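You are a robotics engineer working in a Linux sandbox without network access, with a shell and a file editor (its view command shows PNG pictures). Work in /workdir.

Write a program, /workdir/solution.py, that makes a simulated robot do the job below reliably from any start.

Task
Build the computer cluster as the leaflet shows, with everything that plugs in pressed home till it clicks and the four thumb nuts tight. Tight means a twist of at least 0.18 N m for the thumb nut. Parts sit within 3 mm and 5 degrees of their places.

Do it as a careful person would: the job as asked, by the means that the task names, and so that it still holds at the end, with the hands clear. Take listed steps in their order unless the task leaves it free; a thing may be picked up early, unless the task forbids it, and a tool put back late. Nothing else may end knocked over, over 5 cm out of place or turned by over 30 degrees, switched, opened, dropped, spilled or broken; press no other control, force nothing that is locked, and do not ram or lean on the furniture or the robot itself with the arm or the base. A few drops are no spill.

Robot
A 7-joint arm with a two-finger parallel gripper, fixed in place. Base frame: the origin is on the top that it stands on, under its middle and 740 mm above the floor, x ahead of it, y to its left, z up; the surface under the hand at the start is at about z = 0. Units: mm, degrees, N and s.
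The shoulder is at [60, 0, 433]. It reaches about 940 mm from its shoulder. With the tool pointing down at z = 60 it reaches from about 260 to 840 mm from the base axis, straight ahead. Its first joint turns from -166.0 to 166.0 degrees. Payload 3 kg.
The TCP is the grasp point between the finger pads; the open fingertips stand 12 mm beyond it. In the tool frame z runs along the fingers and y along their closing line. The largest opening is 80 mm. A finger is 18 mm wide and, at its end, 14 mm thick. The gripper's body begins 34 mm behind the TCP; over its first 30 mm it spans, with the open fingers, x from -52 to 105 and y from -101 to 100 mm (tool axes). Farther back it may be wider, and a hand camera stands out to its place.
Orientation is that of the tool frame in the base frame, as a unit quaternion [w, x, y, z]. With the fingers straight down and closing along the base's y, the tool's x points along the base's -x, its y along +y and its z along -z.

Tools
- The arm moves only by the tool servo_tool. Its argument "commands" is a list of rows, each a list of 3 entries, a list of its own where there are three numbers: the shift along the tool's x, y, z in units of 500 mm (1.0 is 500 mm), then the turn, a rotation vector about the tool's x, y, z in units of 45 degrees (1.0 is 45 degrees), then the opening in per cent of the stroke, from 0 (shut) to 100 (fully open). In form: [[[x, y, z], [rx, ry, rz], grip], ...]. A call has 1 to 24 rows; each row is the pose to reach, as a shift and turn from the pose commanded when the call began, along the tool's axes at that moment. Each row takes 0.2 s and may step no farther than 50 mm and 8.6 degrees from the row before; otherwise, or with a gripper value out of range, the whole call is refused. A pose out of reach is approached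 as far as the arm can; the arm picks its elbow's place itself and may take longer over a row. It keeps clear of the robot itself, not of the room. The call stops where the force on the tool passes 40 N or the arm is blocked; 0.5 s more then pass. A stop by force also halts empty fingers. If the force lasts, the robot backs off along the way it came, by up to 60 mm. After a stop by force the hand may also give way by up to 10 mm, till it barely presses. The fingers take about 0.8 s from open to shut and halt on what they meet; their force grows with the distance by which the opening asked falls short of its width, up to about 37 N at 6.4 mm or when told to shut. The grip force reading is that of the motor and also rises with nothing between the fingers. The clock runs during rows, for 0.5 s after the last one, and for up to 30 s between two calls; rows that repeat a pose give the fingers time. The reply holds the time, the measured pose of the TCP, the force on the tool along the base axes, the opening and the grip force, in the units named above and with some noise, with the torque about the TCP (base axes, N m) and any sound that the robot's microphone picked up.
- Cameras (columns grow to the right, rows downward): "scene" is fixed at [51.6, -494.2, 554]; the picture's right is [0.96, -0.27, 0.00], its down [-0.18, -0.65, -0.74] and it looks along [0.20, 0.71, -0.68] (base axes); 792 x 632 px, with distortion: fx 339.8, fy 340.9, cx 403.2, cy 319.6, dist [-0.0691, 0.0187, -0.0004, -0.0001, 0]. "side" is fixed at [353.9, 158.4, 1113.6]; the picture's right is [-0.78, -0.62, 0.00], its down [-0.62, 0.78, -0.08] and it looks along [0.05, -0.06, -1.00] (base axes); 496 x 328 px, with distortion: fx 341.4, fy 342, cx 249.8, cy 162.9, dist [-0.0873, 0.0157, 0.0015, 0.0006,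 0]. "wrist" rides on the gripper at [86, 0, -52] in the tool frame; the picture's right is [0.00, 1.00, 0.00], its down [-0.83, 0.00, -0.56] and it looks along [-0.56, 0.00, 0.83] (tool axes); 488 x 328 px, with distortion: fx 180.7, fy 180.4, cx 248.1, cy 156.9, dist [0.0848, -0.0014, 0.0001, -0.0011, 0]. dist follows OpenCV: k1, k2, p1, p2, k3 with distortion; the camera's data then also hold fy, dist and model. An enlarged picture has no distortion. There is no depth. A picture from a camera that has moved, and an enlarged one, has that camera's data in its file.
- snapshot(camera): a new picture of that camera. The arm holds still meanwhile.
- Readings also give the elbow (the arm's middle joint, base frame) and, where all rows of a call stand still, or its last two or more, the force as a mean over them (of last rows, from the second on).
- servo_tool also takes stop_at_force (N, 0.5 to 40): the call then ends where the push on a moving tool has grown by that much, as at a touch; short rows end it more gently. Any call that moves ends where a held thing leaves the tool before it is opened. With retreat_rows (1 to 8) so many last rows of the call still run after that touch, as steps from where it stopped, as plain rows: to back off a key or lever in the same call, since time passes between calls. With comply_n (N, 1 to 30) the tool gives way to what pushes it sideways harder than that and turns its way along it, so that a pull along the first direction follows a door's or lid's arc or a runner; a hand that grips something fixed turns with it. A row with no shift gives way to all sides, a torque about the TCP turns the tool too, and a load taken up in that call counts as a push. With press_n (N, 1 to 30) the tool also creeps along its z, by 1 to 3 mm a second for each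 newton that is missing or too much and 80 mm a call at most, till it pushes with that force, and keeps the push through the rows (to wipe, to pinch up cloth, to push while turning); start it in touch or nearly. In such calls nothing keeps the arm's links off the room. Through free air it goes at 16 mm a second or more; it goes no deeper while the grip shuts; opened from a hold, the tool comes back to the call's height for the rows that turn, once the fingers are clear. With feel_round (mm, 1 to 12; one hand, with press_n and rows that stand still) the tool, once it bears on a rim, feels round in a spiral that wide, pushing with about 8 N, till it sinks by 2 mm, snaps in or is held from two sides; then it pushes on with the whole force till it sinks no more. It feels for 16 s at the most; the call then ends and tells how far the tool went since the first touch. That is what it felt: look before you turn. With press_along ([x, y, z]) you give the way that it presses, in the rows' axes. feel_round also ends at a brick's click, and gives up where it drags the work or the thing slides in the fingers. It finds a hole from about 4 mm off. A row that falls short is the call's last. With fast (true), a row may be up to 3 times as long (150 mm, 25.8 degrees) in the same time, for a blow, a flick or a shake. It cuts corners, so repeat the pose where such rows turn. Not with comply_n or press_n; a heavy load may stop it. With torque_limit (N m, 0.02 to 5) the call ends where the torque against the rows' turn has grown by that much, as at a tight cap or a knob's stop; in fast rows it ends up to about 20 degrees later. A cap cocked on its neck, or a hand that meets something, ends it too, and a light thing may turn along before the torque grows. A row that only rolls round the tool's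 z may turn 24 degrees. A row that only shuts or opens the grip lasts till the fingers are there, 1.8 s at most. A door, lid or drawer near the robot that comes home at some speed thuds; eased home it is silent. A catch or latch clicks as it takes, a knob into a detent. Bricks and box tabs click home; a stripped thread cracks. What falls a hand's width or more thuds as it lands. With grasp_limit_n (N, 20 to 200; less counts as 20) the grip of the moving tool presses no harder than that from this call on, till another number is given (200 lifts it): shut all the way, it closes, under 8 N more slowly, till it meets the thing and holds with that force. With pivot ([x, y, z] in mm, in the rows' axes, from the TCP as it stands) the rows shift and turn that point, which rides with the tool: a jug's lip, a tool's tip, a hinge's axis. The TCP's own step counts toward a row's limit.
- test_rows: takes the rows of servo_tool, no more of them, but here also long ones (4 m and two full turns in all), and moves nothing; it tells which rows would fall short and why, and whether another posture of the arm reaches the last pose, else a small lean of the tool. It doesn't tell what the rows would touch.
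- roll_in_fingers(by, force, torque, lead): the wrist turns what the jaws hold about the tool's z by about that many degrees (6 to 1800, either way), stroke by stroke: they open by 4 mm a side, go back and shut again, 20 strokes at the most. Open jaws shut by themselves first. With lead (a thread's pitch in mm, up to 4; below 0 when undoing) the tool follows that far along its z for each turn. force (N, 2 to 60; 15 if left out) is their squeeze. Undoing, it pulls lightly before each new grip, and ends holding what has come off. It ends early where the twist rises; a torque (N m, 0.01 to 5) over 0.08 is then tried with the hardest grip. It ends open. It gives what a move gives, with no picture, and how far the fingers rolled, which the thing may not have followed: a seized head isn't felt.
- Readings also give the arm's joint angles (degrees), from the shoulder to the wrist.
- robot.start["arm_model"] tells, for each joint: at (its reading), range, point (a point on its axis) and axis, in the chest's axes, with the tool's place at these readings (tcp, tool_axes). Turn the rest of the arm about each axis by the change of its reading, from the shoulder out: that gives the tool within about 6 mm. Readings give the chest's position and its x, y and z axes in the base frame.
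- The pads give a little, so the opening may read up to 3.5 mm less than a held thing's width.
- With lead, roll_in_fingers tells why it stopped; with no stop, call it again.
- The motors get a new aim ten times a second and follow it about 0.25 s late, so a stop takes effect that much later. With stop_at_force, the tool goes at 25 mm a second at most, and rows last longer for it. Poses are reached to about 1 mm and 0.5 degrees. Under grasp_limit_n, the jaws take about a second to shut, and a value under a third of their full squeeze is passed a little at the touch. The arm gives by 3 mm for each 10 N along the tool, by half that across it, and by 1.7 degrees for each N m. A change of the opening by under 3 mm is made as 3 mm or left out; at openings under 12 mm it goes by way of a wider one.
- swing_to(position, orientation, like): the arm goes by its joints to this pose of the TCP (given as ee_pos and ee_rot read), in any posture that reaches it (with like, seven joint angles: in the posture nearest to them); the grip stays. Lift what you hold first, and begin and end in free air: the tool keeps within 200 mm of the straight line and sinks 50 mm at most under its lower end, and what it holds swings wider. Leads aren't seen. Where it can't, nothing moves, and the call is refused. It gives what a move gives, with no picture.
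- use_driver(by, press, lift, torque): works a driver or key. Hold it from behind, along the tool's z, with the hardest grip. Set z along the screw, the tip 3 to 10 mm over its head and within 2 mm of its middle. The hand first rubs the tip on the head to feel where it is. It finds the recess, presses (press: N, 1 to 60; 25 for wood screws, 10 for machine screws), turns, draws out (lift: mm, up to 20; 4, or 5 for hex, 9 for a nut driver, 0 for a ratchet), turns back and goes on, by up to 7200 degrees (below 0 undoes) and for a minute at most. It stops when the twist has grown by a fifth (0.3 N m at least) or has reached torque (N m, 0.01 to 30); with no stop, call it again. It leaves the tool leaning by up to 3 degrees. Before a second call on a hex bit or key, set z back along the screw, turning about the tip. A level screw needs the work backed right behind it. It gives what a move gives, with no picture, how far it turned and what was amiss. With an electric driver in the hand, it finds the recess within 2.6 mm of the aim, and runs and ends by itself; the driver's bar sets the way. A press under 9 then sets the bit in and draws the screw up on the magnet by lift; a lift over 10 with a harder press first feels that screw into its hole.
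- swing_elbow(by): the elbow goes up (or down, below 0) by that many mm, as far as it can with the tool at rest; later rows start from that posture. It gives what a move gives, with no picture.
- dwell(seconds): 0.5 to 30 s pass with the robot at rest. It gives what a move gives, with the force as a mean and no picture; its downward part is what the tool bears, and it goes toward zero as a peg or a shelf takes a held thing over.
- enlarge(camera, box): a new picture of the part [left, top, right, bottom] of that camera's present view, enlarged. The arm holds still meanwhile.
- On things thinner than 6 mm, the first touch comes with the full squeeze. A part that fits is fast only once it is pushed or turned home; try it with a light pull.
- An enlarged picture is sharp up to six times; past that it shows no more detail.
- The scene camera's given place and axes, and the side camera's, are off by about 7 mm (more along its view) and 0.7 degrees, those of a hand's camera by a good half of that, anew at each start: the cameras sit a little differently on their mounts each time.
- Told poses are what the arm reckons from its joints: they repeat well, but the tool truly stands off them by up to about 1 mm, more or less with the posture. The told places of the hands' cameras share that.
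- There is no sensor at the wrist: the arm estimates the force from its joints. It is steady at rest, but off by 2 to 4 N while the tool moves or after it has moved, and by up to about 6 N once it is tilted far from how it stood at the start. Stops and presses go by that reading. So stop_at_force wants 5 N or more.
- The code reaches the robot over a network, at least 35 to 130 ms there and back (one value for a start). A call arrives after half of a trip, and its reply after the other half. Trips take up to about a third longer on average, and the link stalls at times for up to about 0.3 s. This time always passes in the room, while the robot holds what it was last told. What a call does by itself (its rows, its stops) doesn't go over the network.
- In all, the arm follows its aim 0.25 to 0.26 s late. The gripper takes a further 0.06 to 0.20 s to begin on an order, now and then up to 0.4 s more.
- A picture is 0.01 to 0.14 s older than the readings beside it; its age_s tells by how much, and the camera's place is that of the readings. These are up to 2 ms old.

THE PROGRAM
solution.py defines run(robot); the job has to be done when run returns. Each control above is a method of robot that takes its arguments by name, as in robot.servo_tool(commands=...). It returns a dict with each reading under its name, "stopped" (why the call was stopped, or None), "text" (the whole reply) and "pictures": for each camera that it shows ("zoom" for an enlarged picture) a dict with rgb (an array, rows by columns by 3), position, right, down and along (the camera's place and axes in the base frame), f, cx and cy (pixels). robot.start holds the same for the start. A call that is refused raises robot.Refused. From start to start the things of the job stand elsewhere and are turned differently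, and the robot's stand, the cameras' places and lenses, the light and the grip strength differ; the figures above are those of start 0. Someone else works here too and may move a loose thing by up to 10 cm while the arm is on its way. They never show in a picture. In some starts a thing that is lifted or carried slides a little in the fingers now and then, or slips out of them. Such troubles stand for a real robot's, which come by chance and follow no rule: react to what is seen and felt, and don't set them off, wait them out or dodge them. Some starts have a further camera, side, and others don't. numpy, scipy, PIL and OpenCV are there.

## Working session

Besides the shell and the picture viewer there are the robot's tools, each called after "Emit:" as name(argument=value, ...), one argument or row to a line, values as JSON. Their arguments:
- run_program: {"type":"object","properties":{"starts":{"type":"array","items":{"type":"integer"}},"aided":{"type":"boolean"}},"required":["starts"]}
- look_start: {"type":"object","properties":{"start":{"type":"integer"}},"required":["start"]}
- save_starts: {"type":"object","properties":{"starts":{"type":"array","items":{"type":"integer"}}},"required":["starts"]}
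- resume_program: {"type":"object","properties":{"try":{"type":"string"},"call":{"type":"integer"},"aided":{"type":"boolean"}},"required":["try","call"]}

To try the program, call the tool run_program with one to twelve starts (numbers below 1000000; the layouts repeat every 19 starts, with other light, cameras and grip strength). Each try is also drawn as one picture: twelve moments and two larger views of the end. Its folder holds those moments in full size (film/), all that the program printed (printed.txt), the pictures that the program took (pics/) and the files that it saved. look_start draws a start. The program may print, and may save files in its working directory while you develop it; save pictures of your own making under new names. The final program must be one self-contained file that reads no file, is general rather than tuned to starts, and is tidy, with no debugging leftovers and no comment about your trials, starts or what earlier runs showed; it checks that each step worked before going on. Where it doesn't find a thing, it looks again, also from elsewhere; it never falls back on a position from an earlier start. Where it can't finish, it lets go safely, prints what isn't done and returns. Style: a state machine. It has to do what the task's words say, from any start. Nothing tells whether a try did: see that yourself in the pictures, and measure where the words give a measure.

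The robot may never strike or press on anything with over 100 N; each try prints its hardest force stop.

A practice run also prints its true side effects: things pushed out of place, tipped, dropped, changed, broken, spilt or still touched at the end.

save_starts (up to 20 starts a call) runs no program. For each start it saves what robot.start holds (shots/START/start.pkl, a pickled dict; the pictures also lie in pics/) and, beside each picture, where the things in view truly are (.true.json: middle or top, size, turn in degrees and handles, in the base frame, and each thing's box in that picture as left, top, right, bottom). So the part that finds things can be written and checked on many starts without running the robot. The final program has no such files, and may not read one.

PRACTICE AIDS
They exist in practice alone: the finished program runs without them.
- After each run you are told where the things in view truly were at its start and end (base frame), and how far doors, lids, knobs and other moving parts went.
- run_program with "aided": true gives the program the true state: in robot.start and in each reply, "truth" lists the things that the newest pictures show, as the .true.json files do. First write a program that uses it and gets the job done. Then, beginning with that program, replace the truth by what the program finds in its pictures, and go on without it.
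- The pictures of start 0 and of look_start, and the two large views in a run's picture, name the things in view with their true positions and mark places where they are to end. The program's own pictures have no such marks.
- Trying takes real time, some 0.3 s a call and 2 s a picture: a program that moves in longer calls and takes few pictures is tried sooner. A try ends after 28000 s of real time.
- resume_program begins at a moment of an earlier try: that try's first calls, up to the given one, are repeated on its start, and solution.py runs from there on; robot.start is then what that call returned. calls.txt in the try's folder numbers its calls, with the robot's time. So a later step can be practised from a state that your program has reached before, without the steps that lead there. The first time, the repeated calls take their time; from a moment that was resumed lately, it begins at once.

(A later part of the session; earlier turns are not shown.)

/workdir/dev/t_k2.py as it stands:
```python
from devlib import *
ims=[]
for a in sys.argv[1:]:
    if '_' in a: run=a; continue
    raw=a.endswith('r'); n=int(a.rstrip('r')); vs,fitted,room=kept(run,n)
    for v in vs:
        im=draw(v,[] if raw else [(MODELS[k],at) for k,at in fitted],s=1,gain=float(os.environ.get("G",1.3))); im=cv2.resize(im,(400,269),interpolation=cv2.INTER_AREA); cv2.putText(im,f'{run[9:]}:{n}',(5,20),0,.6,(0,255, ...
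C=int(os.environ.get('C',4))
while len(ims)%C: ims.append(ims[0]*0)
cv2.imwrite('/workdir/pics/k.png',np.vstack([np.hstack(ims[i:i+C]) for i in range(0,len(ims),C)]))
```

```bash
cd /workdir/dev; cat p6_plan.py
```

```text
# ----------------------------------------------------------------------------- grips and moves

HALF_TURNS = [UPRIGHT, turn(EZ, 180)]
SPINS = [turn(EZ, yaw) for yaw in range(0, 360, 30)]
LEANS = [UPRIGHT] + [turn(spin[:3, 0], lean) for lean in (20, 40) for spin in SPINS[::2]]
ALIKE = {"fuse": HALF_TURNS, "deck": HALF_TURNS, "nut": SPINS, "spacer": SPINS}

# the blocks by which things can be held, each with the axis along which the jaws close
HOLDS = {
    "card": [(MODELS["red"].solids[0], 1), (MODELS["red"].solids[0], 2), (MODELS["red"].solids[1], 1),
             (Solid((-0.75, 12.2), (-22, 22), (20, 35.8)), 0)],
    **{kind: [(body, 0), (body, 1), (Solid((tab.lo[0], tab.hi[0]), (-8, 8), (tab.lo[2], body.hi[2])), 2)]
       for kind in ("drive", "power", "fuse") for body, tab in [MODELS[kind].solids[:2]]},
    "spacer": [(Solid((-3, 3), (-7.5, 7.5), (0, 60)), 1)], "nut": [(Solid((-3, 3), (-12.7, 12.7), (5, 16)), 1)],
    "board": [(solid, 0) for solid in MODELS["board"].solids if solid.colour in ("blue", "yellow")],
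    "deck": [(MODELS["deck"].solids[0], 0)],
}
HOLDERS = {**{colour: {"card tray": CARD_HOLDERS} for colour in CARD_COLOURS},
           "drive": {"card tray": DRIVE_HOLDERS, "power tray": [POWER_HOLDER]}, "power": {"power tray": [POWER_HOLDER]},
           "fuse": {"card tray": CARD_HOLDERS, "power tray": [FUSE_HOLDER]}}
PLAY, CLOSEST, HOVER, DROP, DRAG = 3.5, 1.0, 50.0, 2.5, 110.0
IN_THE_WAY = 5.0
CAMERA = np.array([86.0, 0.0, -52.0])


def alike(kind):
    return np.array(ALIKE.get(kind, [UPRIGHT]))


def guises(thing):
    """The poses that a thing may as well be said to have. Round things get a level y axis."""
    at = thing.at
    if thing.kind in ("spacer", "nut"):
        at = at @ turn(EZ, heading(at[2, :2]))
    ends = [at, at @ shift(z=60) @ turn(EX, 180)] if thing.kind == "spacer" else [at]
    return np.vstack([end @ alike(thing.kind) for end in ends if end[2, 2] > -0.5 or len(ends) == 1])


class Grips:
    """Ways to hold a thing: the tool's poses in its frame, the widths held, costs, and a number for each direction."""

    def __init__(self, tools, widths, costs, families):
        self.tools, self.widths, self.costs, self.families = (np.array(v) for v in (tools, widths, costs, families))

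    def only(self, rows):
        return Grips(self.tools[rows], self.widths[rows], self.costs[rows], self.families[rows])


def grips_of(kind, ends):
    """The grips on a kind of thing that come from above at each end of a move.

    Good ones cover much of a block's face and lie near the thing's middle; a plate has to hang in balance.
    """
    pad, found = lattice(spread(-9, 9, 2.5), [0], spread(-5.5, FINGERTIP, 2.5)), []
    ups = [np.vstack([site.poses[:, 2, :3] for site in sites]) for sites in ends]
    for (block, axis), tilt in itertools.product(HOLDS["card" if kind in CARD_COLOURS else kind], range(0, 360, 5)):
        frame, half = pose(block.middle, np.roll(AXES, axis - 1, 0)), np.roll(block.half, 1 - axis)
        hand = frame @ turn(EY, tilt)
        if any((up @ hand[:3, 2]).min() > -np.cos(np.radians(sites[0].steepest)) for up, sites in zip(ups, ends)):
            continue
        tip, ticks = carry(turn(EY, tilt), [(-9, 0, FINGERTIP), (9, 0, FINGERTIP)]), []
        for k in (0, 2):  # from where the fingertips nearly reach the block's far side
            way, step = np.sign(tip[:, k].sum()), np.clip(half[k] / 4, 1.2, 3.5)
            deepest = half[k] - 1.6 - (way * tip[:, k]).max() if abs(tip[:, k].mean()) > 5 and half[k] > 3 else 0
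            ticks.append((way or 1) * deepest + step * np.arange(-24, 25))
        places = lattice(ticks[0], [0], ticks[1])
        places = places[(np.abs(places) < half + 12).all(1)]
        points = places[:, None] + carry(turn(EY, tilt), pad)
        touch = (0.5 + (half - np.abs(points))[..., ::2] / 2.4).clip(0, 1).prod(-1)
        area = touch.mean(1) * 18 * 17.5
        centres = np.einsum("np,npa->na", touch, points) / (touch.sum(1, keepdims=True) + 1e-6)
        lever = np.linalg.norm((carry(frame, centres) - MODELS[kind].middle) * [1, 5 if kind in FURNITURE else 1, 1], axis=1)
        astray = np.linalg.norm(centres - points.mean(1), axis=1)
        cost, good = 60 / (area + 1) + (lever / 30) ** 2 + (astray / 14) ** 2, area > 14
        for side in HALF_TURNS[:1 if kind in ALIKE and axis < 2 else 2]:
            tools = np.tile(np.float32(hand @ side), (good.sum(), 1, 1))
            tools[:, :3, 3] = carry(frame, places[good])
            found.append((tools, np.full(len(tools), 2 * half[1]), cost[good], np.full(len(tools), len(found))))
    return Grips(*map(np.concatenate, zip(*found))) if found else None


def way_up(tools):
    """The direction in which the fingers leave a thing: as nearly upward as runs along their pads."""
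    return unit(EZ - tools[..., :3, 1] * tools[..., 2, 1:2])


def tightness(gap, blocked=np.inf):
    return np.where(gap < CLOSEST, blocked, np.exp(-np.maximum(gap - CLOSEST, 0) / 2.5))


class Site:
    """Somewhere for a thing to be: poses in a host's frame or on the table.

    depth tells how deep it goes in there, roll how far the hand has to turn it either way, and play how far
    each finger stands off it when the jaws are open.
    """

    def __init__(self, use, host, poses, depth=0.0, cost=0.0, roll=0.0):
        self.use, self.host, self.local, self.depth, self.cost, self.roll = use, host, np.array(poses), depth, cost, roll
        self.steepest, self.easy_tilt = (4, 17) if roll else (32, 17) if use == "goal" else (68, 65)
        self.play = PLAY / 2 if host and not roll else PLAY

    @property
    def poses(self):
        return self.host.at @ self.local if self.host else self.local


class End:
    """One end of a move: what each grip costs in each pose of the thing there, as far as that has been checked."""

    def __init__(self, room, thing, sites, grips, near, fixed):
        self.room, self.thing, self.grips, self.near, self.fixed = room, thing, grips, near, fixed
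        self.sites = [site for site in sites for _ in site.local]
        self.poses = np.vstack([site.poses for site in sites])
        self.plain = np.array([self.plain_cost(site, at) for site, at in zip(self.sites, self.poses)], np.float32)
        self.tight, self.effort = np.full_like(self.plain, -1), np.full_like(self.plain, 0.45)
        self.cost = self.plain
        self.blockers, self.postures = {}, {}
        self.others = [other for other in room.but(thing) if other.distance(self.poses[:, :3, 3]).min() < 200]

    def plain_cost(self, site, at):
        """What the hand's tilt, its nearness to the table and, where it rolls, its being off the axis cost."""
        rows = np.float32(at[2]) @ self.grips.tools
        tilt, cost = np.degrees(np.arccos(np.clip(-rows[:, 2], -1, 1))), np.full(len(rows), np.inf)
        for width in np.unique(self.grips.widths):
            fit = (tilt < site.steepest) & (self.grips.widths == width)
            floor = (rows[fit, :3] @ hand_at(round(width + 2 * site.play, 1)).corners.T).min(1, initial=1e3) + rows[fit, 3]
            cost[fit] = site.cost + tightness(floor) + (tilt[fit] / site.easy_tilt) ** 2
        pressed = site.use == "goal" and self.thing.kind in PLUGS
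        return cost + (site.roll / 5 + pressed / 70) * (self.grips.tools[:, :2, 3] ** 2).sum(1)

    def least_costs(self, guess):
        """Each grip's cost in its best pose; guess stands for the clearance of directions that weren't looked at."""
        self.cost = self.plain + np.where(self.tight < 0, np.float32(guess), self.tight) + self.effort
        return self.cost.min(0)

    def paths(self, places, rows):
        """The tool's poses from above down to the grip, and through its rolls there."""
        tools = self.poses[places] @ self.grips.tools[rows]
        rise = np.array([self.sites[k].depth for k in places])[:, None] + HOVER
        paths = np.repeat(tools[:, None], 5, 1)
        paths[..., :3, 3] += (rise * [1, 0.55, 0.28, 0.1, 0])[..., None] * way_up(tools)[:, None]
        roll = self.sites[0].roll
        rolls = [tools[:, None] @ turn(EZ, roll * part) for part in (0.5, 1, 0.5, 0, -0.5, -1, -0.5, 0) if roll]
        return np.hstack([paths, *rolls])

    def gaps(self, place, row):
        """How near the hand and the thing come to each other thing on the way."""
        path, site, model = self.paths([place], [row])[0], self.sites[place], self.thing.model
        opening, others = round(self.grips.widths[row] + 2 * site.play, 1), self.others
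        gaps = {other: gap.min() for other, gap in self.room.hand_gaps(path, opening, others, 12).items()}
        if site.use != "here":
            others = [other for other in others if other.loose or site.use == "table"]
            for other, gap in self.room.load_gaps(model, path @ inverse(self.grips.tools[row]), others, 12).items():
                gaps[other] = min(gaps.get(other, FAR), gap.min())
        gaps = {other: gap - (other.doubt if other else 0) for other, gap in gaps.items()}
        own = hand_at(opening).distance(carry(inverse(path[2:5]) @ self.poses[place], model.shell)).min()
        in_hand = len(self.grips.tools) == 1
        return {**gaps, self.thing: FAR if own > site.play - 0.5 else max(own, CLOSEST) if in_hand else own}

    def check_clearance(self, rows):
        """Checks some grips; the others of their direction can have at most as much more room as they lie apart."""
        new = [key for key in zip(self.cost[:, rows].argmin(0), rows) if key not in self.blockers]
        for place, row in new:
            kin = np.flatnonzero(self.grips.families == self.grips.families[row])
            off = np.linalg.norm(self.grips.tools[kin, :3, 3] - self.grips.tools[row, :3, 3], axis=1)
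            gaps = self.gaps(place, row)
            movable = [other for other in gaps if other not in (None, self.thing, *self.fixed) and other.loose]
            least = sum(tightness(gap + off, IN_THE_WAY if other in movable else np.inf) for other, gap in gaps.items())
            self.tight[place, kin] = np.maximum(self.tight[place, kin], least + 0.25)
            self.tight[place, row] = least[kin == row][0]
            self.blockers[place, row] = [other for other in movable if gaps[other] < CLOSEST]
        return len(new)

    def check_reach(self, rows):
        """Checks the first of some grips, and those whose direction is new; each stands for all of its direction."""
        keys, families = list(zip(self.cost[:, rows].argmin(0), rows)), self.grips.families
        known = {(place, families[row]) for place, row in self.postures}
        new = [key for key in keys if key not in self.postures and (key == keys[0] or (key[0], families[key[1]]) not in known)]
        if new:
            paths = self.paths(*map(list, zip(*new)))
            for (place, row), path, q, cost in zip(new, paths, *self.room.follow(paths[:, ::2], self.near)):
                mouth = carry(self.poses[place], (self.sites[place].depth - 6) * EZ + lattice([-4, 4], [-8, 8], [8]))
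                screens = [other for other in self.others if other.kind not in FURNITURE]
                eye = carry(path[2], CAMERA)
                blind = self.room.hidden(mouth, eye, screens).mean() + max(0, 1 - 2 * unit(eye - mouth.mean(0))[2])
                self.postures[place, row] = q
                self.effort[place, families == families[row]] = 0.4 * cost + 1.5 * blind * bool(self.sites[place].host)
        return len(new)

    def stop(self, row):
        """The best way to use this grip, or None if that has yet to be checked."""
        place = self.cost[:, row].argmin()
        q, blockers = self.postures.get((place, row)), self.blockers.get((place, row))
        return None if q is None or blockers is None else Stop(self.sites[place], self.poses[place], q, blockers)


Stop = namedtuple("Stop", "site at q blockers")
Move = namedtuple("Move", "cost grip width stops")


def plan(room, thing, ends, near, limit, fixed, grips=None):
    """The cheapest grip that works at each end of a move; an end is a list of sites. None if none costs under limit.

    Loose things may be in its way, but not the fixed ones. Grips like those that have failed cost more.
    """
    grips = all(ends) and (grips or grips_of(thing.kind, ends))
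    if not grips:
        return None
    for sites in ends:
        grips = grips.only(np.isfinite(End(room, thing, sites, grips, near, fixed).plain.min(0)))
    for failed in thing.failed:
        grips.costs += 0.7 * np.exp(-np.linalg.norm((grips.tools - failed)[:, :3] * [3, 3, 3, 0.1], axis=(1, 2)))
    ends = [End(room, thing, sites, grips, near, fixed) for sites in ends]
    for tries in range(1000):
        hopeful = grips.costs + sum(end.least_costs(0.3) for end in ends)
        total = grips.costs + sum(end.least_costs(0.3 + tries / 60) for end in ends)
        rows = np.flatnonzero(hopeful < limit)
        rows = rows[np.argsort(total[rows])]
        if not len(rows):
            break
        best, stops = rows[0], [end.stop(rows[0]) for end in ends]
        if all(stops):
            return Move(total[best], np.float64(grips.tools[best]), grips.widths[best], stops)
        leaders = rows[np.sort(np.unique(grips.families[rows], return_index=True)[1])]
        if not any(end.check_clearance(leaders[:1]) for end in ends):
            any(end.check_reach(leaders[:12]) for end in ends)
    return None


def holders(room, thing):
    """The holders that a plug-in part can stand in. It is let go a little above their rims."""
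    return [Site("holder", tray, [shift(*place, HOLDER_TOP + DROP) @ side for side in HALF_TURNS], -thing.model.lo[2] - DROP, 2.5)
            for kind, places in HOLDERS.get(thing.kind, {}).items() for tray in room.of(kind) for place in places]


def handiness(room, things, places):
    """How good places on the table are for taking something from among these things, and the space there."""
    out = (places - room.chain.shoulder) * [1, 1, 0]
    marks = places + 10 * EZ - np.multiply.outer([0, 70], unit(out))
    space = np.min([thing.distance(marks + height * EZ).min(0) for thing in things for height in (0, 70)], axis=0)
    space = np.minimum(space, room.wall_gap(places) - 100)
    reach = np.linalg.norm(out, axis=1)
    return 10 + np.minimum(space, 120) / 20 - np.abs(reach - 510) / 120 - (reach - 740).clip(0) / 12, space


def handy_poses(room, thing, rest, place):
    """Poses of a thing at a place; a plug-in part that lies is turned so that the hand can come at it aslant."""
    poses = np.array([resting(thing.model, spin @ rest, place[None])[0] for spin in SPINS])
    if thing.kind not in PLUGS or abs(rest[2, 2]) > 0.5:
        return poses[::3]
    paths = np.array([[pointing(place + height * EZ, heading(at[:, 2]), -50) for height in (70, 15)] for at in poses])
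    gaps = np.min([*room.hand_gaps(paths[:, 1], 50, room.but(thing)).values()], axis=0)
    cost = room.follow(paths, HOME)[1] + tightness(gaps - 10, IN_THE_WAY)
    return poses[np.argsort(cost)[:max(1, min(3, (cost < cost.min() + 1).sum()))]]


def free_spots(room, thing, cost, grips):
    """Sites on the bare table where a thing is easy to take again; in the hand it may also be set down as it hangs."""
    places = room.places(25, 40 + thing.model.radius)
    (worth, space), way = handiness(room, room.but(thing), places), np.linalg.norm(places - thing.middle, axis=1)
    worth = (worth - way / 500) * (space > thing.model.radius + 10) * (way > 60 * thing.moves)
    rests = [(rest, 2.5 * (k > 0)) for k, rest in enumerate(rests_of(thing.kind)) if k == 0 or abs(rest[2, 2]) < 0.5]
    rests += [(DOWN @ pose(axes=grips.tools[0, :3, :3].T), 12)] if grips else []
    return [Site("table", None, handy_poses(room, thing, rest, places[k]), cost=cost + extra)
            for k in peaks(places[:, None], worth, 150, 2) for rest, extra in rests]


def next_move(room, thing, goals, near, fixed=(), grips=None):
    """The move that gets a thing on its way to one of the goals: there, into a holder or to a better spot.

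    Without goals it only gets out of the way. With grips it is in the hand already.
    """
    start = [] if grips else [[Site("here", None, guises(thing))]]
    detour = {"fuse": 9, "drive": 7}.get(thing.kind, 6 if thing.kind in PLUGS else 3.5) + 3 * thing.moves
    best = None
    for sites in (goals, holders(room, thing) if (goals or grips) and not thing.site else []) * (not thing.doubt):
        best = plan(room, thing, start + [sites], near, best.cost if best else 24, fixed, grips) or best
    if (not best or best.cost > detour + 1) and (thing.moves < 3 or grips or not goals):
        spots = free_spots(room, thing, detour if goals else 0, grips)
        best = plan(room, thing, start + [spots], near, best.cost if best else 34, fixed, grips) or best
    return best


def takeable(room, thing, near, by=0):
    """Whether a thing can be taken where it lies, or would lie after some shift."""
    here = Site("here", None, guises(Thing(thing.kind, moved(thing.at, by))))
    return bool(plan(room, thing, [[here]], near, 12, ()))


def cornered(room, thing, near):
    """Whether a part can't be taken from where it lies once the cluster stands on the base."""
    later = copy(room)
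    later.things = [*room.things, Thing("cluster", room.of("base")[0].at)]
    return not takeable(later, thing, near)


def ways_out(room, thing, near):
    """Straight shifts over the table that bring a thing to where it can be taken, else the one to the handiest place."""
    runs = []
    for yaw in range(0, 360, 5):
        places = np.outer(np.linspace(0, DRAG, 23), turn(EZ, yaw)[:3, 0])
        gaps = room.load_gaps(thing.model, np.array([moved(thing.at, by) for by in places]), room.but(thing)).values()
        runs.append(places[np.all([gap > min(gap[0] - 1, 2) for gap in gaps], axis=0).cumprod().sum() - 1])
    runs = np.array(runs)
    worth = sum(handiness(room, room.of("stand", "leaflet"), thing.middle * [1, 1, 0] + share * runs)[0] for share in (0.5, 1))
    runs = runs[peaks(runs[:, None], 100 + worth + np.linalg.norm(runs, axis=1) / 20, 25, 12)]
    return [run for run in runs if run.any() and takeable(room, thing, near, run)] or [run for run in runs[:1] if run.any()]


def drag_paths(thing, run, on_top, trials):
    """Paths of the shut hand down onto a thing's top, or down behind it, and on along a run.

    A trial holds the side to which the hand leans, its lean and its roll, its share of the run, and where it comes down.
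    """
    (side, lean, roll, share), body = trials.T[:4], thing.model.solids[0]
    tools = np.tile(DOWN, (len(trials), 1, 1))
    tools[:, :3, :3] = Rotation.from_euler("ZYZ", np.c_[side, lean, roll - side], degrees=True).as_matrix() @ DOWN[:3, :3]
    tips = carry(tools, np.vstack([finger.corners for finger in hand_at(0.0).fingers]))
    low = tips[..., 2:] < tips[..., 2:].min(1, keepdims=True) + 1
    if on_top:
        touch = carry(thing.at, body.middle + (body.half - 3.5) * trials[:, 4:]) * [1, 1, 0] + thing.corners[:, 2].max() * EZ
    else:
        back = ((thing.middle - thing.corners) @ unit(run)).max() + 10 + 14 * trials[:, 4]
        touch = thing.middle * [1, 1, 0] - np.outer(back, unit(run)) + 3.2 * EZ
    tools[:, :3, 3] = touch - (tips * low).sum(1) / low.sum(1)
    paths = np.repeat(tools[:, None], 6, 1)
    paths[..., :3, 3] += np.outer([HOVER / 2, 10, 0, 0, 0, 0], EZ) + np.multiply.outer(np.outer(share, [0, 0, 0, 1, 2, 3]) / 3, run)
    return paths


Drag = namedtuple("Drag", "path q on_top length")


def drag_along(room, thing, near, run, on_top):
    """The best way for the shut fingertips to get a thing along some of a run, or None. The best trials breed new ones."""
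    def gaps_of(tools, things):
        gaps = [np.min([*room.hand_gaps(some, 0.0, things, 12).values()], axis=0) for some in tools.reshape(-1, 500, 4, 4)]
        return np.reshape(gaps, (len(tools), -1)).min(1)

    random = np.random.default_rng(thing.drags)
    lo, hi = np.array([(-180, 540), (0, 62), (-180, 540), (0, 1), *[(-1, 1)] * 3]).T
    trials = random.uniform(lo, hi, (16000 if on_top else 6000, 7)) * [1, 1, 1, 0.2, 1, 1, 1]
    for stage in range(11):  # the first ones only seek room to touch the thing
        paths, lengths = drag_paths(thing, run, on_top, trials), trials[:, 3] * np.linalg.norm(run) * (stage > 3)
        air = gaps_of(paths if stage > 3 else paths[:, 2], room.but(thing))
        gaps = np.min([air, lowest(paths[:, 2], hand_at(0.0).corners), gaps_of(paths[:, 2], [] if on_top else [thing])], axis=0)
        scores = 100 + np.sqrt(lengths) / 3 + np.minimum(air, 12) / 8 - np.maximum(3 - gaps, 0) - trials[:, 1] / 30
        best = peaks(carry(paths[:, 2], [(0, 100, -60), (100, 0, -60)]), scores - (trials[:, 4:] ** 2).sum(1) / 8, 30 / (1 + stage), 50)
        changes = random.normal(size=(500, 7)) * [6, 3, 6, 0.3 * (stage > 2), 0.5, 0.5, 0.5] * random.random((500, 1))
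        trials = (trials[np.resize(best, 500)] + changes).clip(lo, hi)
    drags = [Drag(paths[k], q, on_top, lengths[k]) for k, q, effort in zip(best, *room.follow(paths[best], near))
             if gaps[k] > 2 * CLOSEST and lengths[k] > 5 and effort < np.inf]
    return drags[0] if drags else None


def plan_drag(room, thing, near):
    """A way to get a thing out with shut fingertips, or None. Pushing is best, as only a card's top gives them a good hold."""
    runs, drags = ways_out(room, thing, near), []
    for run, on_top in [(run, False) for run in runs] + [(run, True) for run in runs[:1]]:
        drag = drag_along(room, thing, near, run, on_top)
        if drag and not on_top and takeable(room, thing, near, (drag.length - 5) * unit(run)):
            return drag
        drags += [drag] if drag else []
    hold = 0.7 if thing.kind in CARD_COLOURS else 0.1
    return max(drags, key=lambda drag: drag.length * hold ** drag.on_top, default=None)
```

```bash
cd /workdir/dev; cat x_log.py | head -120; cat lg.sh rq.sh; grep -n -E "FAULT|PICK|DRAG|CORNERED" ../runs/027_start50/printed.txt | cut -c1-190 | head -90
```

```text
import pickle, time, os, io, glob, resource
np.set_printoptions(precision=2, suppress=True, linewidth=200)
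LOG = open('log.txt', 'w'); T0 = time.time(); NOW = {'calls': 0, 'pics': 0, 'time': 0}
os.makedirs('k', exist_ok=True)
def log(*a):
    print(*a, file=LOG, flush=True)
def describe(m):
    out = f'{m.cost:.1f} w{m.width:.0f} tcp{np.round(m.grip[:3,3]).astype(int)} -> {m.stops[-1].site.use}'
    for st in m.stops:
        tool = st.at @ m.grip; out += f' {np.degrees(np.arccos(-tool[2,2].clip(-1,1)))*np.sign(tool[2,0]+1e-3):.0f}° {st.at[:3,3].round()}'
    return out
class Pk(pickle.Pickler):
    def persistent_id(self, o):
        if isinstance(o, Model): return ('model', next(k for k, m in MODELS.items() if m is o))
        if isinstance(o, type) and globals().get(o.__name__) is o and o.__module__ == Thing.__module__: return ('class', o.__name__)
        if isinstance(o, Timed): return ('robot', 0)
class Up(pickle.Unpickler):
    def persistent_load(self, p):
        return MODELS[p[1]] if p[0] == 'model' else globals()[p[1]] if p[0] == 'class' else NOW['robot']
def keep(name, views, things):
    keys = ('rgb','f','centre','size','told','tool','opening','camera','eye','axes','white'); NOW['pics'] += 1
    pickle.dump(([{k: x for k, x in v.__dict__.items() if k in keys} for v in views], [(t.kind, t.at) for t in things],
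                 [(t.kind, t.at) for t in NOW['builder'].room.things]), open(f"k/{NOW['pics']:04d}_{name.replace(' ', '_')}.pkl", 'wb'))
    print(f"[{NOW['pics']}]", end=' ', file=LOG)
def mark(builder, state):
    NOW['builder'] = builder
    log(f"== {state.__name__} call {NOW['calls']} t {NOW['time']:.0f} wall {time.time()-T0:.0f} cpu {time.process_time():.0f} {resource.getrusage(0).ru_maxrss//1000}MB")
    os.makedirs('ck', exist_ok=True)
    stop = builder.troubles - NOW.setdefault('t0', builder.troubles) > TROUBLES or time.time() - T0 > MINUTES * 60
    Pk(open(f"ck/{NOW['calls']}_{NOW['time']:.2f}_{NOW['pics']:04d}.pkl", 'wb')).dump((builder, state.__name__, NOW['calls'], builder.reply['ee_pos']))
    if stop: log('EARLY STOP'); builder.report(); raise Halt
class Halt(BaseException): pass
MINUTES, TROUBLES = globals().get('LIMITS', (135, 22))
class Timed:
    def __init__(self, robot):
        self.robot, self.start, self.Refused = robot, robot.start, robot.Refused
    def __getattr__(self, name):
        def call(**k):
            try: r = getattr(self.robot, name)(**k)
            except self.Refused as e:
                log('   REFUSED', NOW['calls'], name, {n: np.round(x, 3).tolist() for n, x in k.items() if n != 'commands' and not isinstance(x, str)}, 'from', NOW['builder'].q, e); raise
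            NOW['calls'] += 1
            NOW['time'] = r.get('time', NOW['time'])
            odd = {n: x for n, x in r.items() if x and n not in ('time','ee_pos','ee_rot','force','torque','grip_width','gripper_force','joint angles','elbow','chest position','chest axes','text','pictures','mean force','truth') and not n.startswith(('joints allow', 'stops so far', 'stopped in', 'hardest press'))}
            press = [x for n, x in r.items() if n.startswith('hardest press')]
            if press != NOW.get('press', []): NOW['press'] = press; log('   PRESS', NOW['calls'], name, press)
            if odd: log('   !', NOW['calls'], name, {n: x for n, x in k.items() if n not in ('commands', 'position', 'orientation', 'like')}, {n: x[:60] if isinstance(x, str) else x for n, x in odd.items()}, r.get('force'))
            with open('replies.txt', 'a') as f: print(NOW['calls'], name, {n: x for n, x in k.items() if n != 'commands'}, np.array(k['commands'][-1][0]) * 500 if 'commands' in k else '', r['text'].replace('\n', ' | '), file=f)
            return r
        return call
plain_run = run
def run(robot):
    try: dev_run(robot)
    except Halt: pass
def dev_run(robot):
    NOW['robot'] = Timed(robot); NOW['time'] = robot.start.get('time', 9)
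    if NOW['time'] < 1: return plain_run(NOW['robot'])
    f = sorted(glob.glob('/workdir/runs/%s/ck/%s_*.pkl' % RESUME))[-1]
    builder, state, NOW['calls'], place = Up(open(f, 'rb')).load()
    log('resumed', f); NOW['builder'] = builder
    for k, x in Builder.__dict__.get('FRESH', {}).items(): builder.__dict__.setdefault(k, x)
    if 'experiment' in globals(): return experiment(builder)
    builder.run(getattr(builder, state))
#!/bin/bash
# lg.sh run from to [width]: compact log
python3 - "$@" <<'P'
import sys,re
run=sys.argv[1]; a=int(sys.argv[2]) if len(sys.argv)>2 else 0; b=int(sys.argv[3]) if len(sys.argv)>3 else 10**6; w=int(sys.argv[4]) if len(sys.argv)>4 else 170
call=0; out=[]
for l in open(f'/workdir/runs/{run}/log.txt'):
    if "{'truth'" in l: continue
    l=l.rstrip(); m=re.match(r'== (\w+) call (\d+) t (\d+)',l)
    if m:
        call=int(m[2]); l=f'={m[1]} {call}'
        if m[1] in('choose','inspect'): continue
    l=re.sub(r"'stopped': .stopped in row (\d+): the force on the tool changed by as \w*.",r'touch\1',l); l=re.sub(r'\s+',' ',l).replace('[ ','[').replace(' ]',']').replace('servo_tool ','')
    if l.startswith('rolled'): l='rolled'+l[l.rindex('['):]
    l=l.replace("{'by': 1800, 'force': 15, 'torque': 0.25, 'lead': 1.0}",''); l=re.sub(r"\{touch(\d+).*?\}",r'touch\1',l)
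    if 'hardest press' in l and 'touch' not in l: continue
    if re.search(r"\} \{'stops so far': '[^']*'\} ",l): continue
    if a<=call<=b: out.append(l[:w])
print('\n'.join(out).replace('\n=',' ='))
P
#!/bin/bash
# rq.sh run regex: compact replies with joints
grep -E "^($2) " /workdir/runs/$1/replies.txt | sed -E "s/\{'position': \[([^]]*)\].*'like': \[([^]]*)\]\}/to[\1] like[\2]/; s/'press_along': \[[^]]*\]//; s/([0-9]\.[0-9])[0-9]+/\1/g" | sed -E 's/\| elbow.*//; s/\| gripper_force[^|]*//; s/\| ee_rot[^|]*//; s/\| torque[^|]*//; s/\| mean force[^|]*//; s/joint angles:/q/; s/ee_pos://; s/grip_width:/w/; s/servo_tool//; s/time: /t/' | cut -c1-${3:-300}
```

```bash
cd /workdir/dev; ls ../runs/027_start50; grep -E "FAULT|PICK|DRAG|CORNERED|EARLY|REPLAN" ../runs/027_start50/log.txt | sed -E 's/ +/ /g' | cut -c1-150 | head -90
```

```text
calls.txt
ck
film
film.png
k
log.txt
pics
printed.txt
replies.txt
solution.py
PICK board 3.5 w13 tcp[ 8 1 16] -> goal 0° [135. 343. -1.] 0° [283. 50. 15.]
REPLAN board 1.5 w13 tcp[ 8 1 19] -> goal 1° [283. 50. 15.]
PICK blue 5.1 w44 tcp[17 0 22] -> holder -25° [264. 416. 4.] 65° [391. 421. 16.]
PICK blue 3.4 w13 tcp[ 6 0 40] -> goal 1° [390. 420. 13.] 0° [305. 42. 26.]
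PICK purple 7.5 w36 tcp[16 0 18] -> table 0° [455. 121. 3.] 0° [158. 500. 4.]
PICK purple 5.4 w44 tcp[17 0 22] -> holder -31° [158. 500. 2.] 60° [391. 420. 15.]
PICK purple 1.9 w13 tcp[ 6 0 40] -> goal -1° [391. 420. 13.] 0° [305. 2. 27.]
PICK red 5.7 w44 tcp[19 0 30] -> holder -35° [380. 137. 4.] 55° [391. 420. 15.]
PICK red 2.4 w13 tcp[ 6 0 40] -> goal 2° [392. 420. 13.] 0° [305. 122. 28.]
PICK yellow 5.1 w44 tcp[17 0 29] -> holder -25° [303. 198. 3.] 65° [391. 420. 15.]
PICK yellow 3.7 w13 tcp[ 6 0 40] -> goal 1° [391. 420. 13.] 0° [305. 82. 27.]
REPLAN yellow 2.8 w13 tcp[ 6 -1 45] -> goal -2° [305. 82. 27.]
PICK drive 7.7 w30 tcp[12 0 29] -> holder -28° [468. 255. 8.] 65° [339. 359. 15.]
PICK drive 1.7 w10 tcp[ 0 0 32] -> goal 5° [340. 360. 14.] 5° [247. 123. 27.]
PICK drive 9.3 w30 tcp[12 0 18] -> table 0° [442. -34. 5.] 0° [160. 500. 5.]
PICK drive 5.8 w30 tcp[11 0 19] -> holder -30° [161. 501. 5.] 60° [329. 406. 16.]
PICK drive 1.6 w10 tcp[ 0 0 32] -> goal -5° [329. 406. 13.] -5° [246. 83. 27.]
FAULT the drive is not in the fingers
PICK drive 6.0 w30 tcp[13 0 19] -> holder -30° [281. 307. 5.] 60° [328. 406. 15.]
FAULT the drive is not in the fingers
PICK drive 5.9 w30 tcp[13 0 19] -> holder -30° [247. 217. 5.] 60° [328. 406. 15.]
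FAULT the drive did not go in
REPLAN drive 4.3 w30 tcp[12 0 17] -> holder 60° [328. 406. 15.]
PICK drive 7.0 w30 tcp[ 8 0 17] -> holder 48° [329. 386. 15.] -35° [328. 406. 15.]
PICK drive 1.6 w10 tcp[ 0 0 32] -> goal -5° [327. 397. 14.] -5° [246. 83. 27.]
PICK drive 5.5 w30 tcp[ 8 0 20] -> holder 35° [356. 321. 8.] -30° [326. 401. 15.]
PICK drive 2.4 w10 tcp[ 0 0 38] -> goal 1° [326. 396. 14.] 0° [247. 43. 28.]
PICK drive 6.0 w30 tcp[11 0 22] -> holder -34° [323. 412. 10.] 65° [327. 396. 16.]
REPLAN drive 4.1 w30 tcp[13 0 23] -> holder 63° [327. 396. 16.]
PICK drive 1.7 w10 tcp[ 0 0 32] -> goal -6° [327. 396. 12.] -5° [247. 3. 28.]
PICK fuse 13.5 w19 tcp[11 0 4] -> table 0° [ 613. -210. 3.] 0° [ 72. -498. 3.]
FAULT the fingers did not close on the fuse
PICK fuse 13.9 w19 tcp[11 0 4] -> table 0° [ 615. -212. 3.] 0° [ 72. -498. 3.]
FAULT the fingers did not close on the fuse
PICK fuse 14.4 w19 tcp[11 -2 4] -> table 0° [ 619. -213. 3.] 0° [ 72. -498. 3.]
FAULT the fingers did not close on the fuse
PICK fuse 14.9 w19 tcp[11 2 4] -> table 0° [ 622. -214. 3.] 0° [ 72. -498. 3.]
FAULT the fingers did not close on the fuse
PICK fuse 15.4 w19 tcp[11 -4 4] -> table 0° [ 624. -214. 3.] 0° [ 72. -498. 3.]
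FAULT the fingers did not close on the fuse
PICK fuse 15.6 w19 tcp[-11 0 4] -> table 0° [ 626. -215. 3.] 0° [ 72. -498. 3.]
FAULT the fuse is not where it was
PICK fuse 13.3 w18 tcp[13 0 6] -> table -20° [ 691. -279. 3.] -20° [ 72. -498. 3.]
PICK fuse 10.8 w18 tcp[-13 0 15] -> holder 50° [ 72. -498. 3.] -40° [415. 319. 15.]
FAULT the card tray is not where it was
REPLAN fuse 16.6 w18 tcp[-13 0 14] -> table 50° [172. 500. 3.]
PICK spacer 0.9 w15 tcp[ 0 0 35] -> table 0° [ 348. -387. -0.] 0° [ 75. -500. 0.]
PICK fuse 10.1 w18 tcp[14 0 11] -> holder -35° [171. 500. 3.] 55° [ 369. -327. 15.]
PICK fuse 3.3 w7 tcp[ 0 0 21] -> goal -5° [ 367. -327. 13.] -5° [258. -32. 27.]
PICK power 5.6 w38 tcp[14 0 21] -> holder -25° [ 545. -284. 10.] 65° [ 423. -327. 15.]
PICK power 2.2 w38 tcp[ 0 0 33] -> goal 2° [ 422. -326. 14.] 0° [298. -33. 27.]
PICK spacer 2.2 w15 tcp[ 0 0 45] -> goal 0° [ 75. -500. -0.] 0° [335. -51. 17.]
PICK spacer 2.9 w15 tcp[ 0 0 46] -> goal 10° [400. -20. -0.] 10° [233. -52. 17.]
PICK spacer 1.9 w15 tcp[ 0 0 49] -> goal -1° [ 436. -130. 4.] 0° [333. 150. 17.]
PICK spacer 3.7 w15 tcp[ 4 0 56] -> goal 5° [ 355. -181. 3.] 5° [232. 150. 17.]
FAULT the spacer is not in the fingers
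EARLY STOP
```

```bash
cd /workdir/dev; grep -n "PICK fuse" ../runs/027_start50/log.txt | head -3; n=$(grep -n "PICK fuse" ../runs/027_start50/log.txt | head -1 | cut -d: -f1); sed -n "$((n-6)),$((n+75))p" ../runs/027_start50/log.txt | sed -E 's/ +/ /g' | grep -v "== choose" | cut -c1-170; grep -n '"fuse"' p1_models.py
```

```text
824:PICK fuse 13.5 w19 tcp[11  0  4] -> table 0° [ 613. -210.    3.] 0° [  72. -498.    3.]
845:PICK fuse 13.9 w19 tcp[11  0  4] -> table 0° [ 615. -212.    3.] 0° [  72. -498.    3.]
866:PICK fuse 14.4 w19 tcp[11 -2  4] -> table 0° [ 619. -213.    3.] 0° [  72. -498.    3.]
== inspect call 1448 t 1695 wall 3243 cpu 237 314MB
 travel 15 3
 travel 0 2
[233] close fuse [ 609.53 -209.34 2.65] 0.75 moved [2.4 5.06] up [ 1. 0.02 -0.03 2.77]
== pick call 1459 t 1710 wall 3262 cpu 240 314MB
PICK fuse 13.5 w19 tcp[11 0 4] -> table 0° [ 613. -210. 3.] 0° [ 72. -498. 3.]
 travel 120 2
[234] glance fuse 0.84 [-0.15 -0. -0.09] [-0.12 -0.03 0. ]
at grip [-0.31 0.16 -0.77 -0.03 -0. -0.07]
FAULT the fingers did not close on the fuse
== recover call 1470 t 1732 wall 3284 cpu 240 314MB
== search_near call 1472 t 1736 wall 3286 cpu 240 314MB
 travel 0 1
 travel 0 1
 travel 0 1
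 travel 0 1
 travel 0 1
[235] hunt [('fuse', [612.0, -211.0, 6.0], 0.75)]
== inspect call 1492 t 1756 wall 3317 cpu 242 314MB
 travel 0 2
 travel 0 2
[236] close fuse [ 612.04 -210.45 2.74] 0.71 moved [3.48 5.15] up [ 1. -0.01 -0.06 2.96]
== pick call 1500 t 1767 wall 3329 cpu 244 314MB
PICK fuse 13.9 w19 tcp[11 0 4] -> table 0° [ 615. -212. 3.] 0° [ 72. -498. 3.]
 travel 120 1
[237] glance fuse 0.82 [ 0.13 0.44 -0.11] [ 1.35 -0.02 0.01]
at grip [-0.47 -0.52 -0.24 0.16 0.13 0.2 ]
FAULT the fingers did not close on the fuse
== recover call 1510 t 1784 wall 3345 cpu 244 314MB
== search_near call 1512 t 1788 wall 3348 cpu 244 314MB
 travel 0 1
 travel 0 1
 travel 0 1
 travel 0 1
 travel 0 1
[238] hunt [('fuse', [616.0, -213.0, 3.0], 0.71)]
== inspect call 1532 t 1808 wall 3375 cpu 246 314MB
 travel 0 2
 travel 0 2
[239] close fuse [ 615.74 -211.59 2.52] 0.8 moved [1.25 3.02] up [ 1. -0. -0.04 2.65]
== pick call 1540 t 1819 wall 3389 cpu 248 314MB
PICK fuse 14.4 w19 tcp[11 -2 4] -> table 0° [ 619. -213. 3.] 0° [ 72. -498. 3.]
 travel 120 1
[240] glance fuse 0.83 [-0.25 0.23 -0.08] [ 0.83 -0.01 0. ]
at grip [-0.29 0. -0.52 -0.17 0.02 -0.25]
FAULT the fingers did not close on the fuse
== recover call 1550 t 1837 wall 3404 cpu 249 314MB
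== search_near call 1552 t 1840 wall 3407 cpu 249 314MB
 travel 0 1
 travel 0 1
 travel 0 1
 travel 0 1
 travel 0 1
[241] hunt [('fuse', [618.0, -214.0, 8.0], 0.69)]
== inspect call 1572 t 1860 wall 3431 cpu 250 314MB
 travel 0 2
 travel 0 2
[242] close fuse [ 618.53 -212.62 2.6 ] 0.81 moved [5.31 5. ] up [ 1. -0. -0.02 2.66]
== pick call 1580 t 1870 wall 3443 cpu 252 314MB
PICK fuse 14.9 w19 tcp[11 2 4] -> table 0° [ 622. -214. 3.] 0° [ 72. -498. 3.]
 travel 120 1
[243] glance fuse 0.86 [-0.22 -0.07 -0.09] [ 0.37 -0.02 0.02]
at grip [-0.3 0.29 -0.39 0.42 0.16 -0.05]
FAULT the fingers did not close on the fuse
== recover call 1590 t 1888 wall 3459 cpu 252 314MB
== search_near call 1592 t 1892 wall 3462 cpu 252 314MB
 travel 0 1
 travel 0 1
 travel 0 1
 travel 0 1
 travel 0 1
256:    "fuse": Model([Solid((-3.4, 3.4), (-9.2, 9.2), (0, 13), "orange"), Solid((-0.5, 0.5), (-8.2, 8.2), (-6, 0), "pale")], 2),
```

```bash
cd /workdir/dev; ./rq.sh 027_start50 "146[4-9]|147[01]|150[7-9]" 260; grep -E "^146[89] " ../runs/027_start50/replies.txt | cut -c1-700; grep -h "PICK fuse" ../runs/02[4-7]_start*/log.txt | sed -E 's/ +/ /g' | cut -c1-110 | grep -v "w7 " | head -50
```

```text
1464  {} [0. 0. 0.] t1724.6 |  [609.4, -209.3, 64.1] | force: [1.9, 1.6, 1.5] | w 26.3 | q [-28.3, 45.4, 6.4, 113.1, -12.2, 22.1, -86.3] 
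1465 enlarge {'camera': 'wrist', 'box': [207, 141, 288, 196]}  5.9 times; it has an f, cx and cy of its own
1466  {'stop_at_force': 10} [ 0.0  0.0 28.3] t1726.8 |  [609.1, -209.2, 35.8] | force: [1.4, 1.0, 0.2] | w 26.3 | q [-27.8, 49.5, 5.7, 110.9, -12.7, 20.1, -85.9] 
1467  {'stop_at_force': 10} [ 0.0 -0.2  0.0] t1727.8 |  [609.1, -209.2, 35.9] | force: [1.5, 0.9, 0.2] | w 26.3 | q [-27.8, 49.5, 5.7, 110.9, -12.7, 20.1, -85.9] 
1468  {'stop_at_force': 10} [ 0.0 -0.2  0.1] t1728.8 |  [610.3, -209.5, 34.7] | force: [1.9, 1.3, 1.1] | w 26.3 | q [-27.7, 49.8, 5.7, 110.6, -12.7, 20.2, -85.9] 
1469  {'stop_at_force': 10} [ 0.1  0.9 20.9] t1730.5 |  [609.3, -209.0, 14.5] | force: [1.7, 1.5, -0.8] | w 26.3 | q [-27.4, 52.7, 5.3, 109.0, -13.0, 18.8, -85.6] 
1470  {} [0. 0. 0.] t1732.0 |  [609.4, -209.0, 15.0] | force: [2.1, 0.6, 0.3] | w 12.9 | q [-27.4, 52.7, 5.3, 109.0, -13.0, 18.8, -85.6] 
1471  {} [0. 0. 0.] t1733.4 |  [609.4, -209.0, 14.0] | force: [0.1, 0.5, 1.0] | w 25.8 | q [-27.4, 52.8, 5.3, 109.0, -13.0, 18.7, -85.6] 
1507  {'stop_at_force': 10} [-0.6  0.3 -0.0] t1780.4 |  [612.4, -210.7, 35.7] | force: [2.2, 1.6, 0.5] | w 25.8 | q [-24.6, 49.7, 3.1, 110.2, -7.1, 20.5, -89.8] 
1508  {'stop_at_force': 10} [-0.6   0.4 -0.0] t1781.4 |  [611.4, -209.2, 35.3] | force: [2.0, 1.0, 0.3] | w 25.8 | q [-24.4, 49.5, 3.0, 110.7, -7.1, 19.7, -89.4] 
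1509  {'stop_at_force': 10} [ 0.5  -0.9  21.5] t1783.2 |  [612.8, -209.7, 14.0] | force: [1.6, 1.7, -1.3] | w 25.8 | q [-24.3, 52.9, 2.8, 108.4, -7.3, 18.6, -89.2] 
1468 servo_tool {'stop_at_force': 10} [ 0.06 -0.29  0.17] time: 1728.8 | ee_pos: [610.3, -209.5, 34.7] | ee_rot: [0.0, -0.6, 0.8, 0.0] | force: [1.9, 1.3, 1.1] | torque: [-0.01, 0.33, 0.13] | grip_width: 26.3 | gripper_force: 0.1 | joint angles: [-27.7, 49.8, 5.7, 110.6, -12.7, 20.2, -85.9] | elbow: [323.9, -129.9, 573.9] | joints allow a turn about the tool's z of: [250.0, -150.0] | chest position: [0.0, -0.1, 432.9] | chest axes: [[1.0, 0.0, 0.0], [0.0, 1.0, 0.0], [0.0, 0.0, 1.0]]
1469 servo_tool {'stop_at_force': 10} [ 0.11  0.94 20.97] time: 1730.5 | ee_pos: [609.3, -209.0, 14.5] | ee_rot: [0.0, -0.6, 0.8, 0.0] | force: [1.7, 1.5, -0.8] | torque: [-0.1, 0.1, 0.09] | grip_width: 26.3 | gripper_force: 0.2 | joint angles: [-27.4, 52.7, 5.3, 109.0, -13.0, 18.8, -85.6] | elbow: [331.0, -131.9, 558.8] | joints allow a turn about the tool's z of: [250.0, -150.0] | chest position: [0.0, -0.1, 432.9] | chest axes: [[1.0, 0.0, 0.0], [0.0, 1.0, 0.0], [0.0, 0.0, 1.0]]
PICK fuse 10.2 w18 tcp[14 0 11] -> holder -35° [ 75. -242. 3.] 55° [ 253. -267. 16.]
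PICK fuse 10.6 w18 tcp[-13 0 12] -> holder 50° [ 550. -257. 3.] -40° [ 342. -302. 16.]
PICK fuse 11.2 w18 tcp[-13 0 12] -> holder 50° [ 551. -257. 3.] -40° [ 342. -302. 16.]
PICK fuse 11.6 w18 tcp[-13 0 13] -> holder 50° [ 550. -257. 3.] -40° [ 342. -302. 16.]
PICK fuse 11.9 w18 tcp[11 0 6] -> table 0° [ 308. -406. 4.] 0° [222. 475. 3.]
PICK fuse 10.3 w18 tcp[-13 0 12] -> holder 50° [222. 476. 3.] -40° [ 368. -328. 16.]
PICK fuse 14.4 w18 tcp[13 0 5] -> table 15° [445. -55. 3.] 15° [422. 352. 3.]
PICK fuse 10.6 w18 tcp[-13 0 13] -> holder 50° [422. 352. 3.] -40° [ 173. -291. 16.]
PICK fuse 17.5 w18 tcp[-13 0 10] -> table 40° [558. 82. 3.] 40° [100. 496. 3.]
PICK fuse 14.7 w18 tcp[11 0 6] -> table 0° [100. 495. 3.] 0° [ 47. 548. 3.]
PICK fuse 10.4 w18 tcp[-13 0 12] -> holder 50° [ 47. 548. 3.] -40° [360. -7. 16.]
PICK fuse 4.4 w18 tcp[ 6 0 18] -> goal 7° [360. -8. 15.] 5° [256. 267. 28.]
PICK fuse 12.2 w18 tcp[11 0 3] -> table 0° [419. 40. 3.] 0° [172. 500. 3.]
PICK fuse 10.7 w18 tcp[-13 0 15] -> holder 50° [171. 500. 3.] -40° [428. 430. 16.]
PICK fuse 10.4 w18 tcp[14 0 11] -> holder -35° [ 75. -242. 3.] 55° [ 253. -268. 16.]
PICK fuse 7.6 w18 tcp[13 0 8] -> table 45° [370. -0. 3.] 45° [ 78. -298. 3.]
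PICK fuse 12.7 w18 tcp[13 0 8] -> table 2° [ 211. -233. 2.] 0° [472. 302. 3.]
PICK fuse 15.7 w18 tcp[13 0 5] -> table -2° [472. 301. 2.] 0° [422. 352. 3.]
PICK fuse 19.4 w18 tcp[13 0 3] -> table -2° [423. 351. 1.] 0° [523. 253. 3.]
PICK fuse 10.8 w18 tcp[-13 0 15] -> holder 50° [524. 253. 3.] -40° [681. 73. 15.]
PICK fuse 12.3 w18 tcp[11 0 6] -> table 0° [ 287. -409. 3.] 0° [222. 475. 3.]
PICK fuse 10.5 w18 tcp[-13 0 15] -> holder 50° [221. 475. 4.] -40° [429. 349. 16.]
PICK fuse 10.5 w18 tcp[-13 0 12] -> holder 50° [ 284. -376. 3.] -40° [ 368. -327. 16.]
PICK fuse 4.2 w19 tcp[11 0 4] -> table 0° [392. 204. 3.] 0° [ 46. 500. 3.]
PICK fuse 11.1 w18 tcp[-13 0 15] -> holder 50° [ 47. 500. 3.] -40° [429. 499. 17.]
PICK fuse 13.5 w19 tcp[11 0 4] -> table 0° [ 613. -210. 3.] 0° [ 72. -498. 3.]
PICK fuse 13.9 w19 tcp[11 0 4] -> table 0° [ 615. -212. 3.] 0° [ 72. -498. 3.]
PICK fuse 14.4 w19 tcp[11 -2 4] -> table 0° [ 619. -213. 3.] 0° [ 72. -498. 3.]
PICK fuse 14.9 w19 tcp[11 2 4] -> table 0° [ 622. -214. 3.] 0° [ 72. -498. 3.]
PICK fuse 15.4 w19 tcp[11 -4 4] -> table 0° [ 624. -214. 3.] 0° [ 72. -498. 3.]
PICK fuse 15.6 w19 tcp[-11 0 4] -> table 0° [ 626. -215. 3.] 0° [ 72. -498. 3.]
PICK fuse 13.3 w18 tcp[13 0 6] -> table -20° [ 691. -279. 3.] -20° [ 72. -498. 3.]
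PICK fuse 10.8 w18 tcp[-13 0 15] -> holder 50° [ 72. -498. 3.] -40° [415. 319. 15.]
PICK fuse 10.1 w18 tcp[14 0 11] -> holder -35° [171. 500. 3.] 55° [ 369. -327. 15.]
PICK fuse 14.8 w18 tcp[13 0 5] -> table 15° [445. -55. 3.] 15° [422. 352. 3.]
PICK fuse 15.6 w18 tcp[11 0 5] -> table -2° [421. 352. 2.] 0° [502. 347. 3.]
PICK fuse 10.5 w18 tcp[-13 0 15] -> holder 50° [501. 348. 3.] -40° [658. 121. 16.]
PICK fuse 14.0 w19 tcp[11 -2 4] -> table 0° [558. 81. 4.] 0° [ 523. -203. 3.]
PICK fuse 15.2 w18 tcp[11 0 6] -> table 0° [ 524. -203. 3.] 0° [ 96. 500. 3.]
PICK fuse 18.1 w18 tcp[11 0 5] -> table 0° [ 96. 500. 3.] 0° [ 72. 625. 3.]
PICK fuse 10.0 w18 tcp[-13 0 12] -> holder 50° [ 72. 625. 4.] -40° [359. -7. 17.]
PICK fuse 4.4 w18 tcp[ 6 0 18] -> goal 4° [359. -9. 14.] 5° [257. 266. 29.]
PICK fuse 10.7 w18 tcp[-13 0 15] -> holder 50° [ 443. -404. 3.] -40° [429. 300. 16.]
```

```bash
cd /workdir/dev; C=3 python3 t_k2.py 027_start50 233 234 237 && cp /workdir/pics/k.png /workdir/pics/k50.png; C=3 python3 t_k2.py 027_start49 349 351 389
```

```text
(no output)
```

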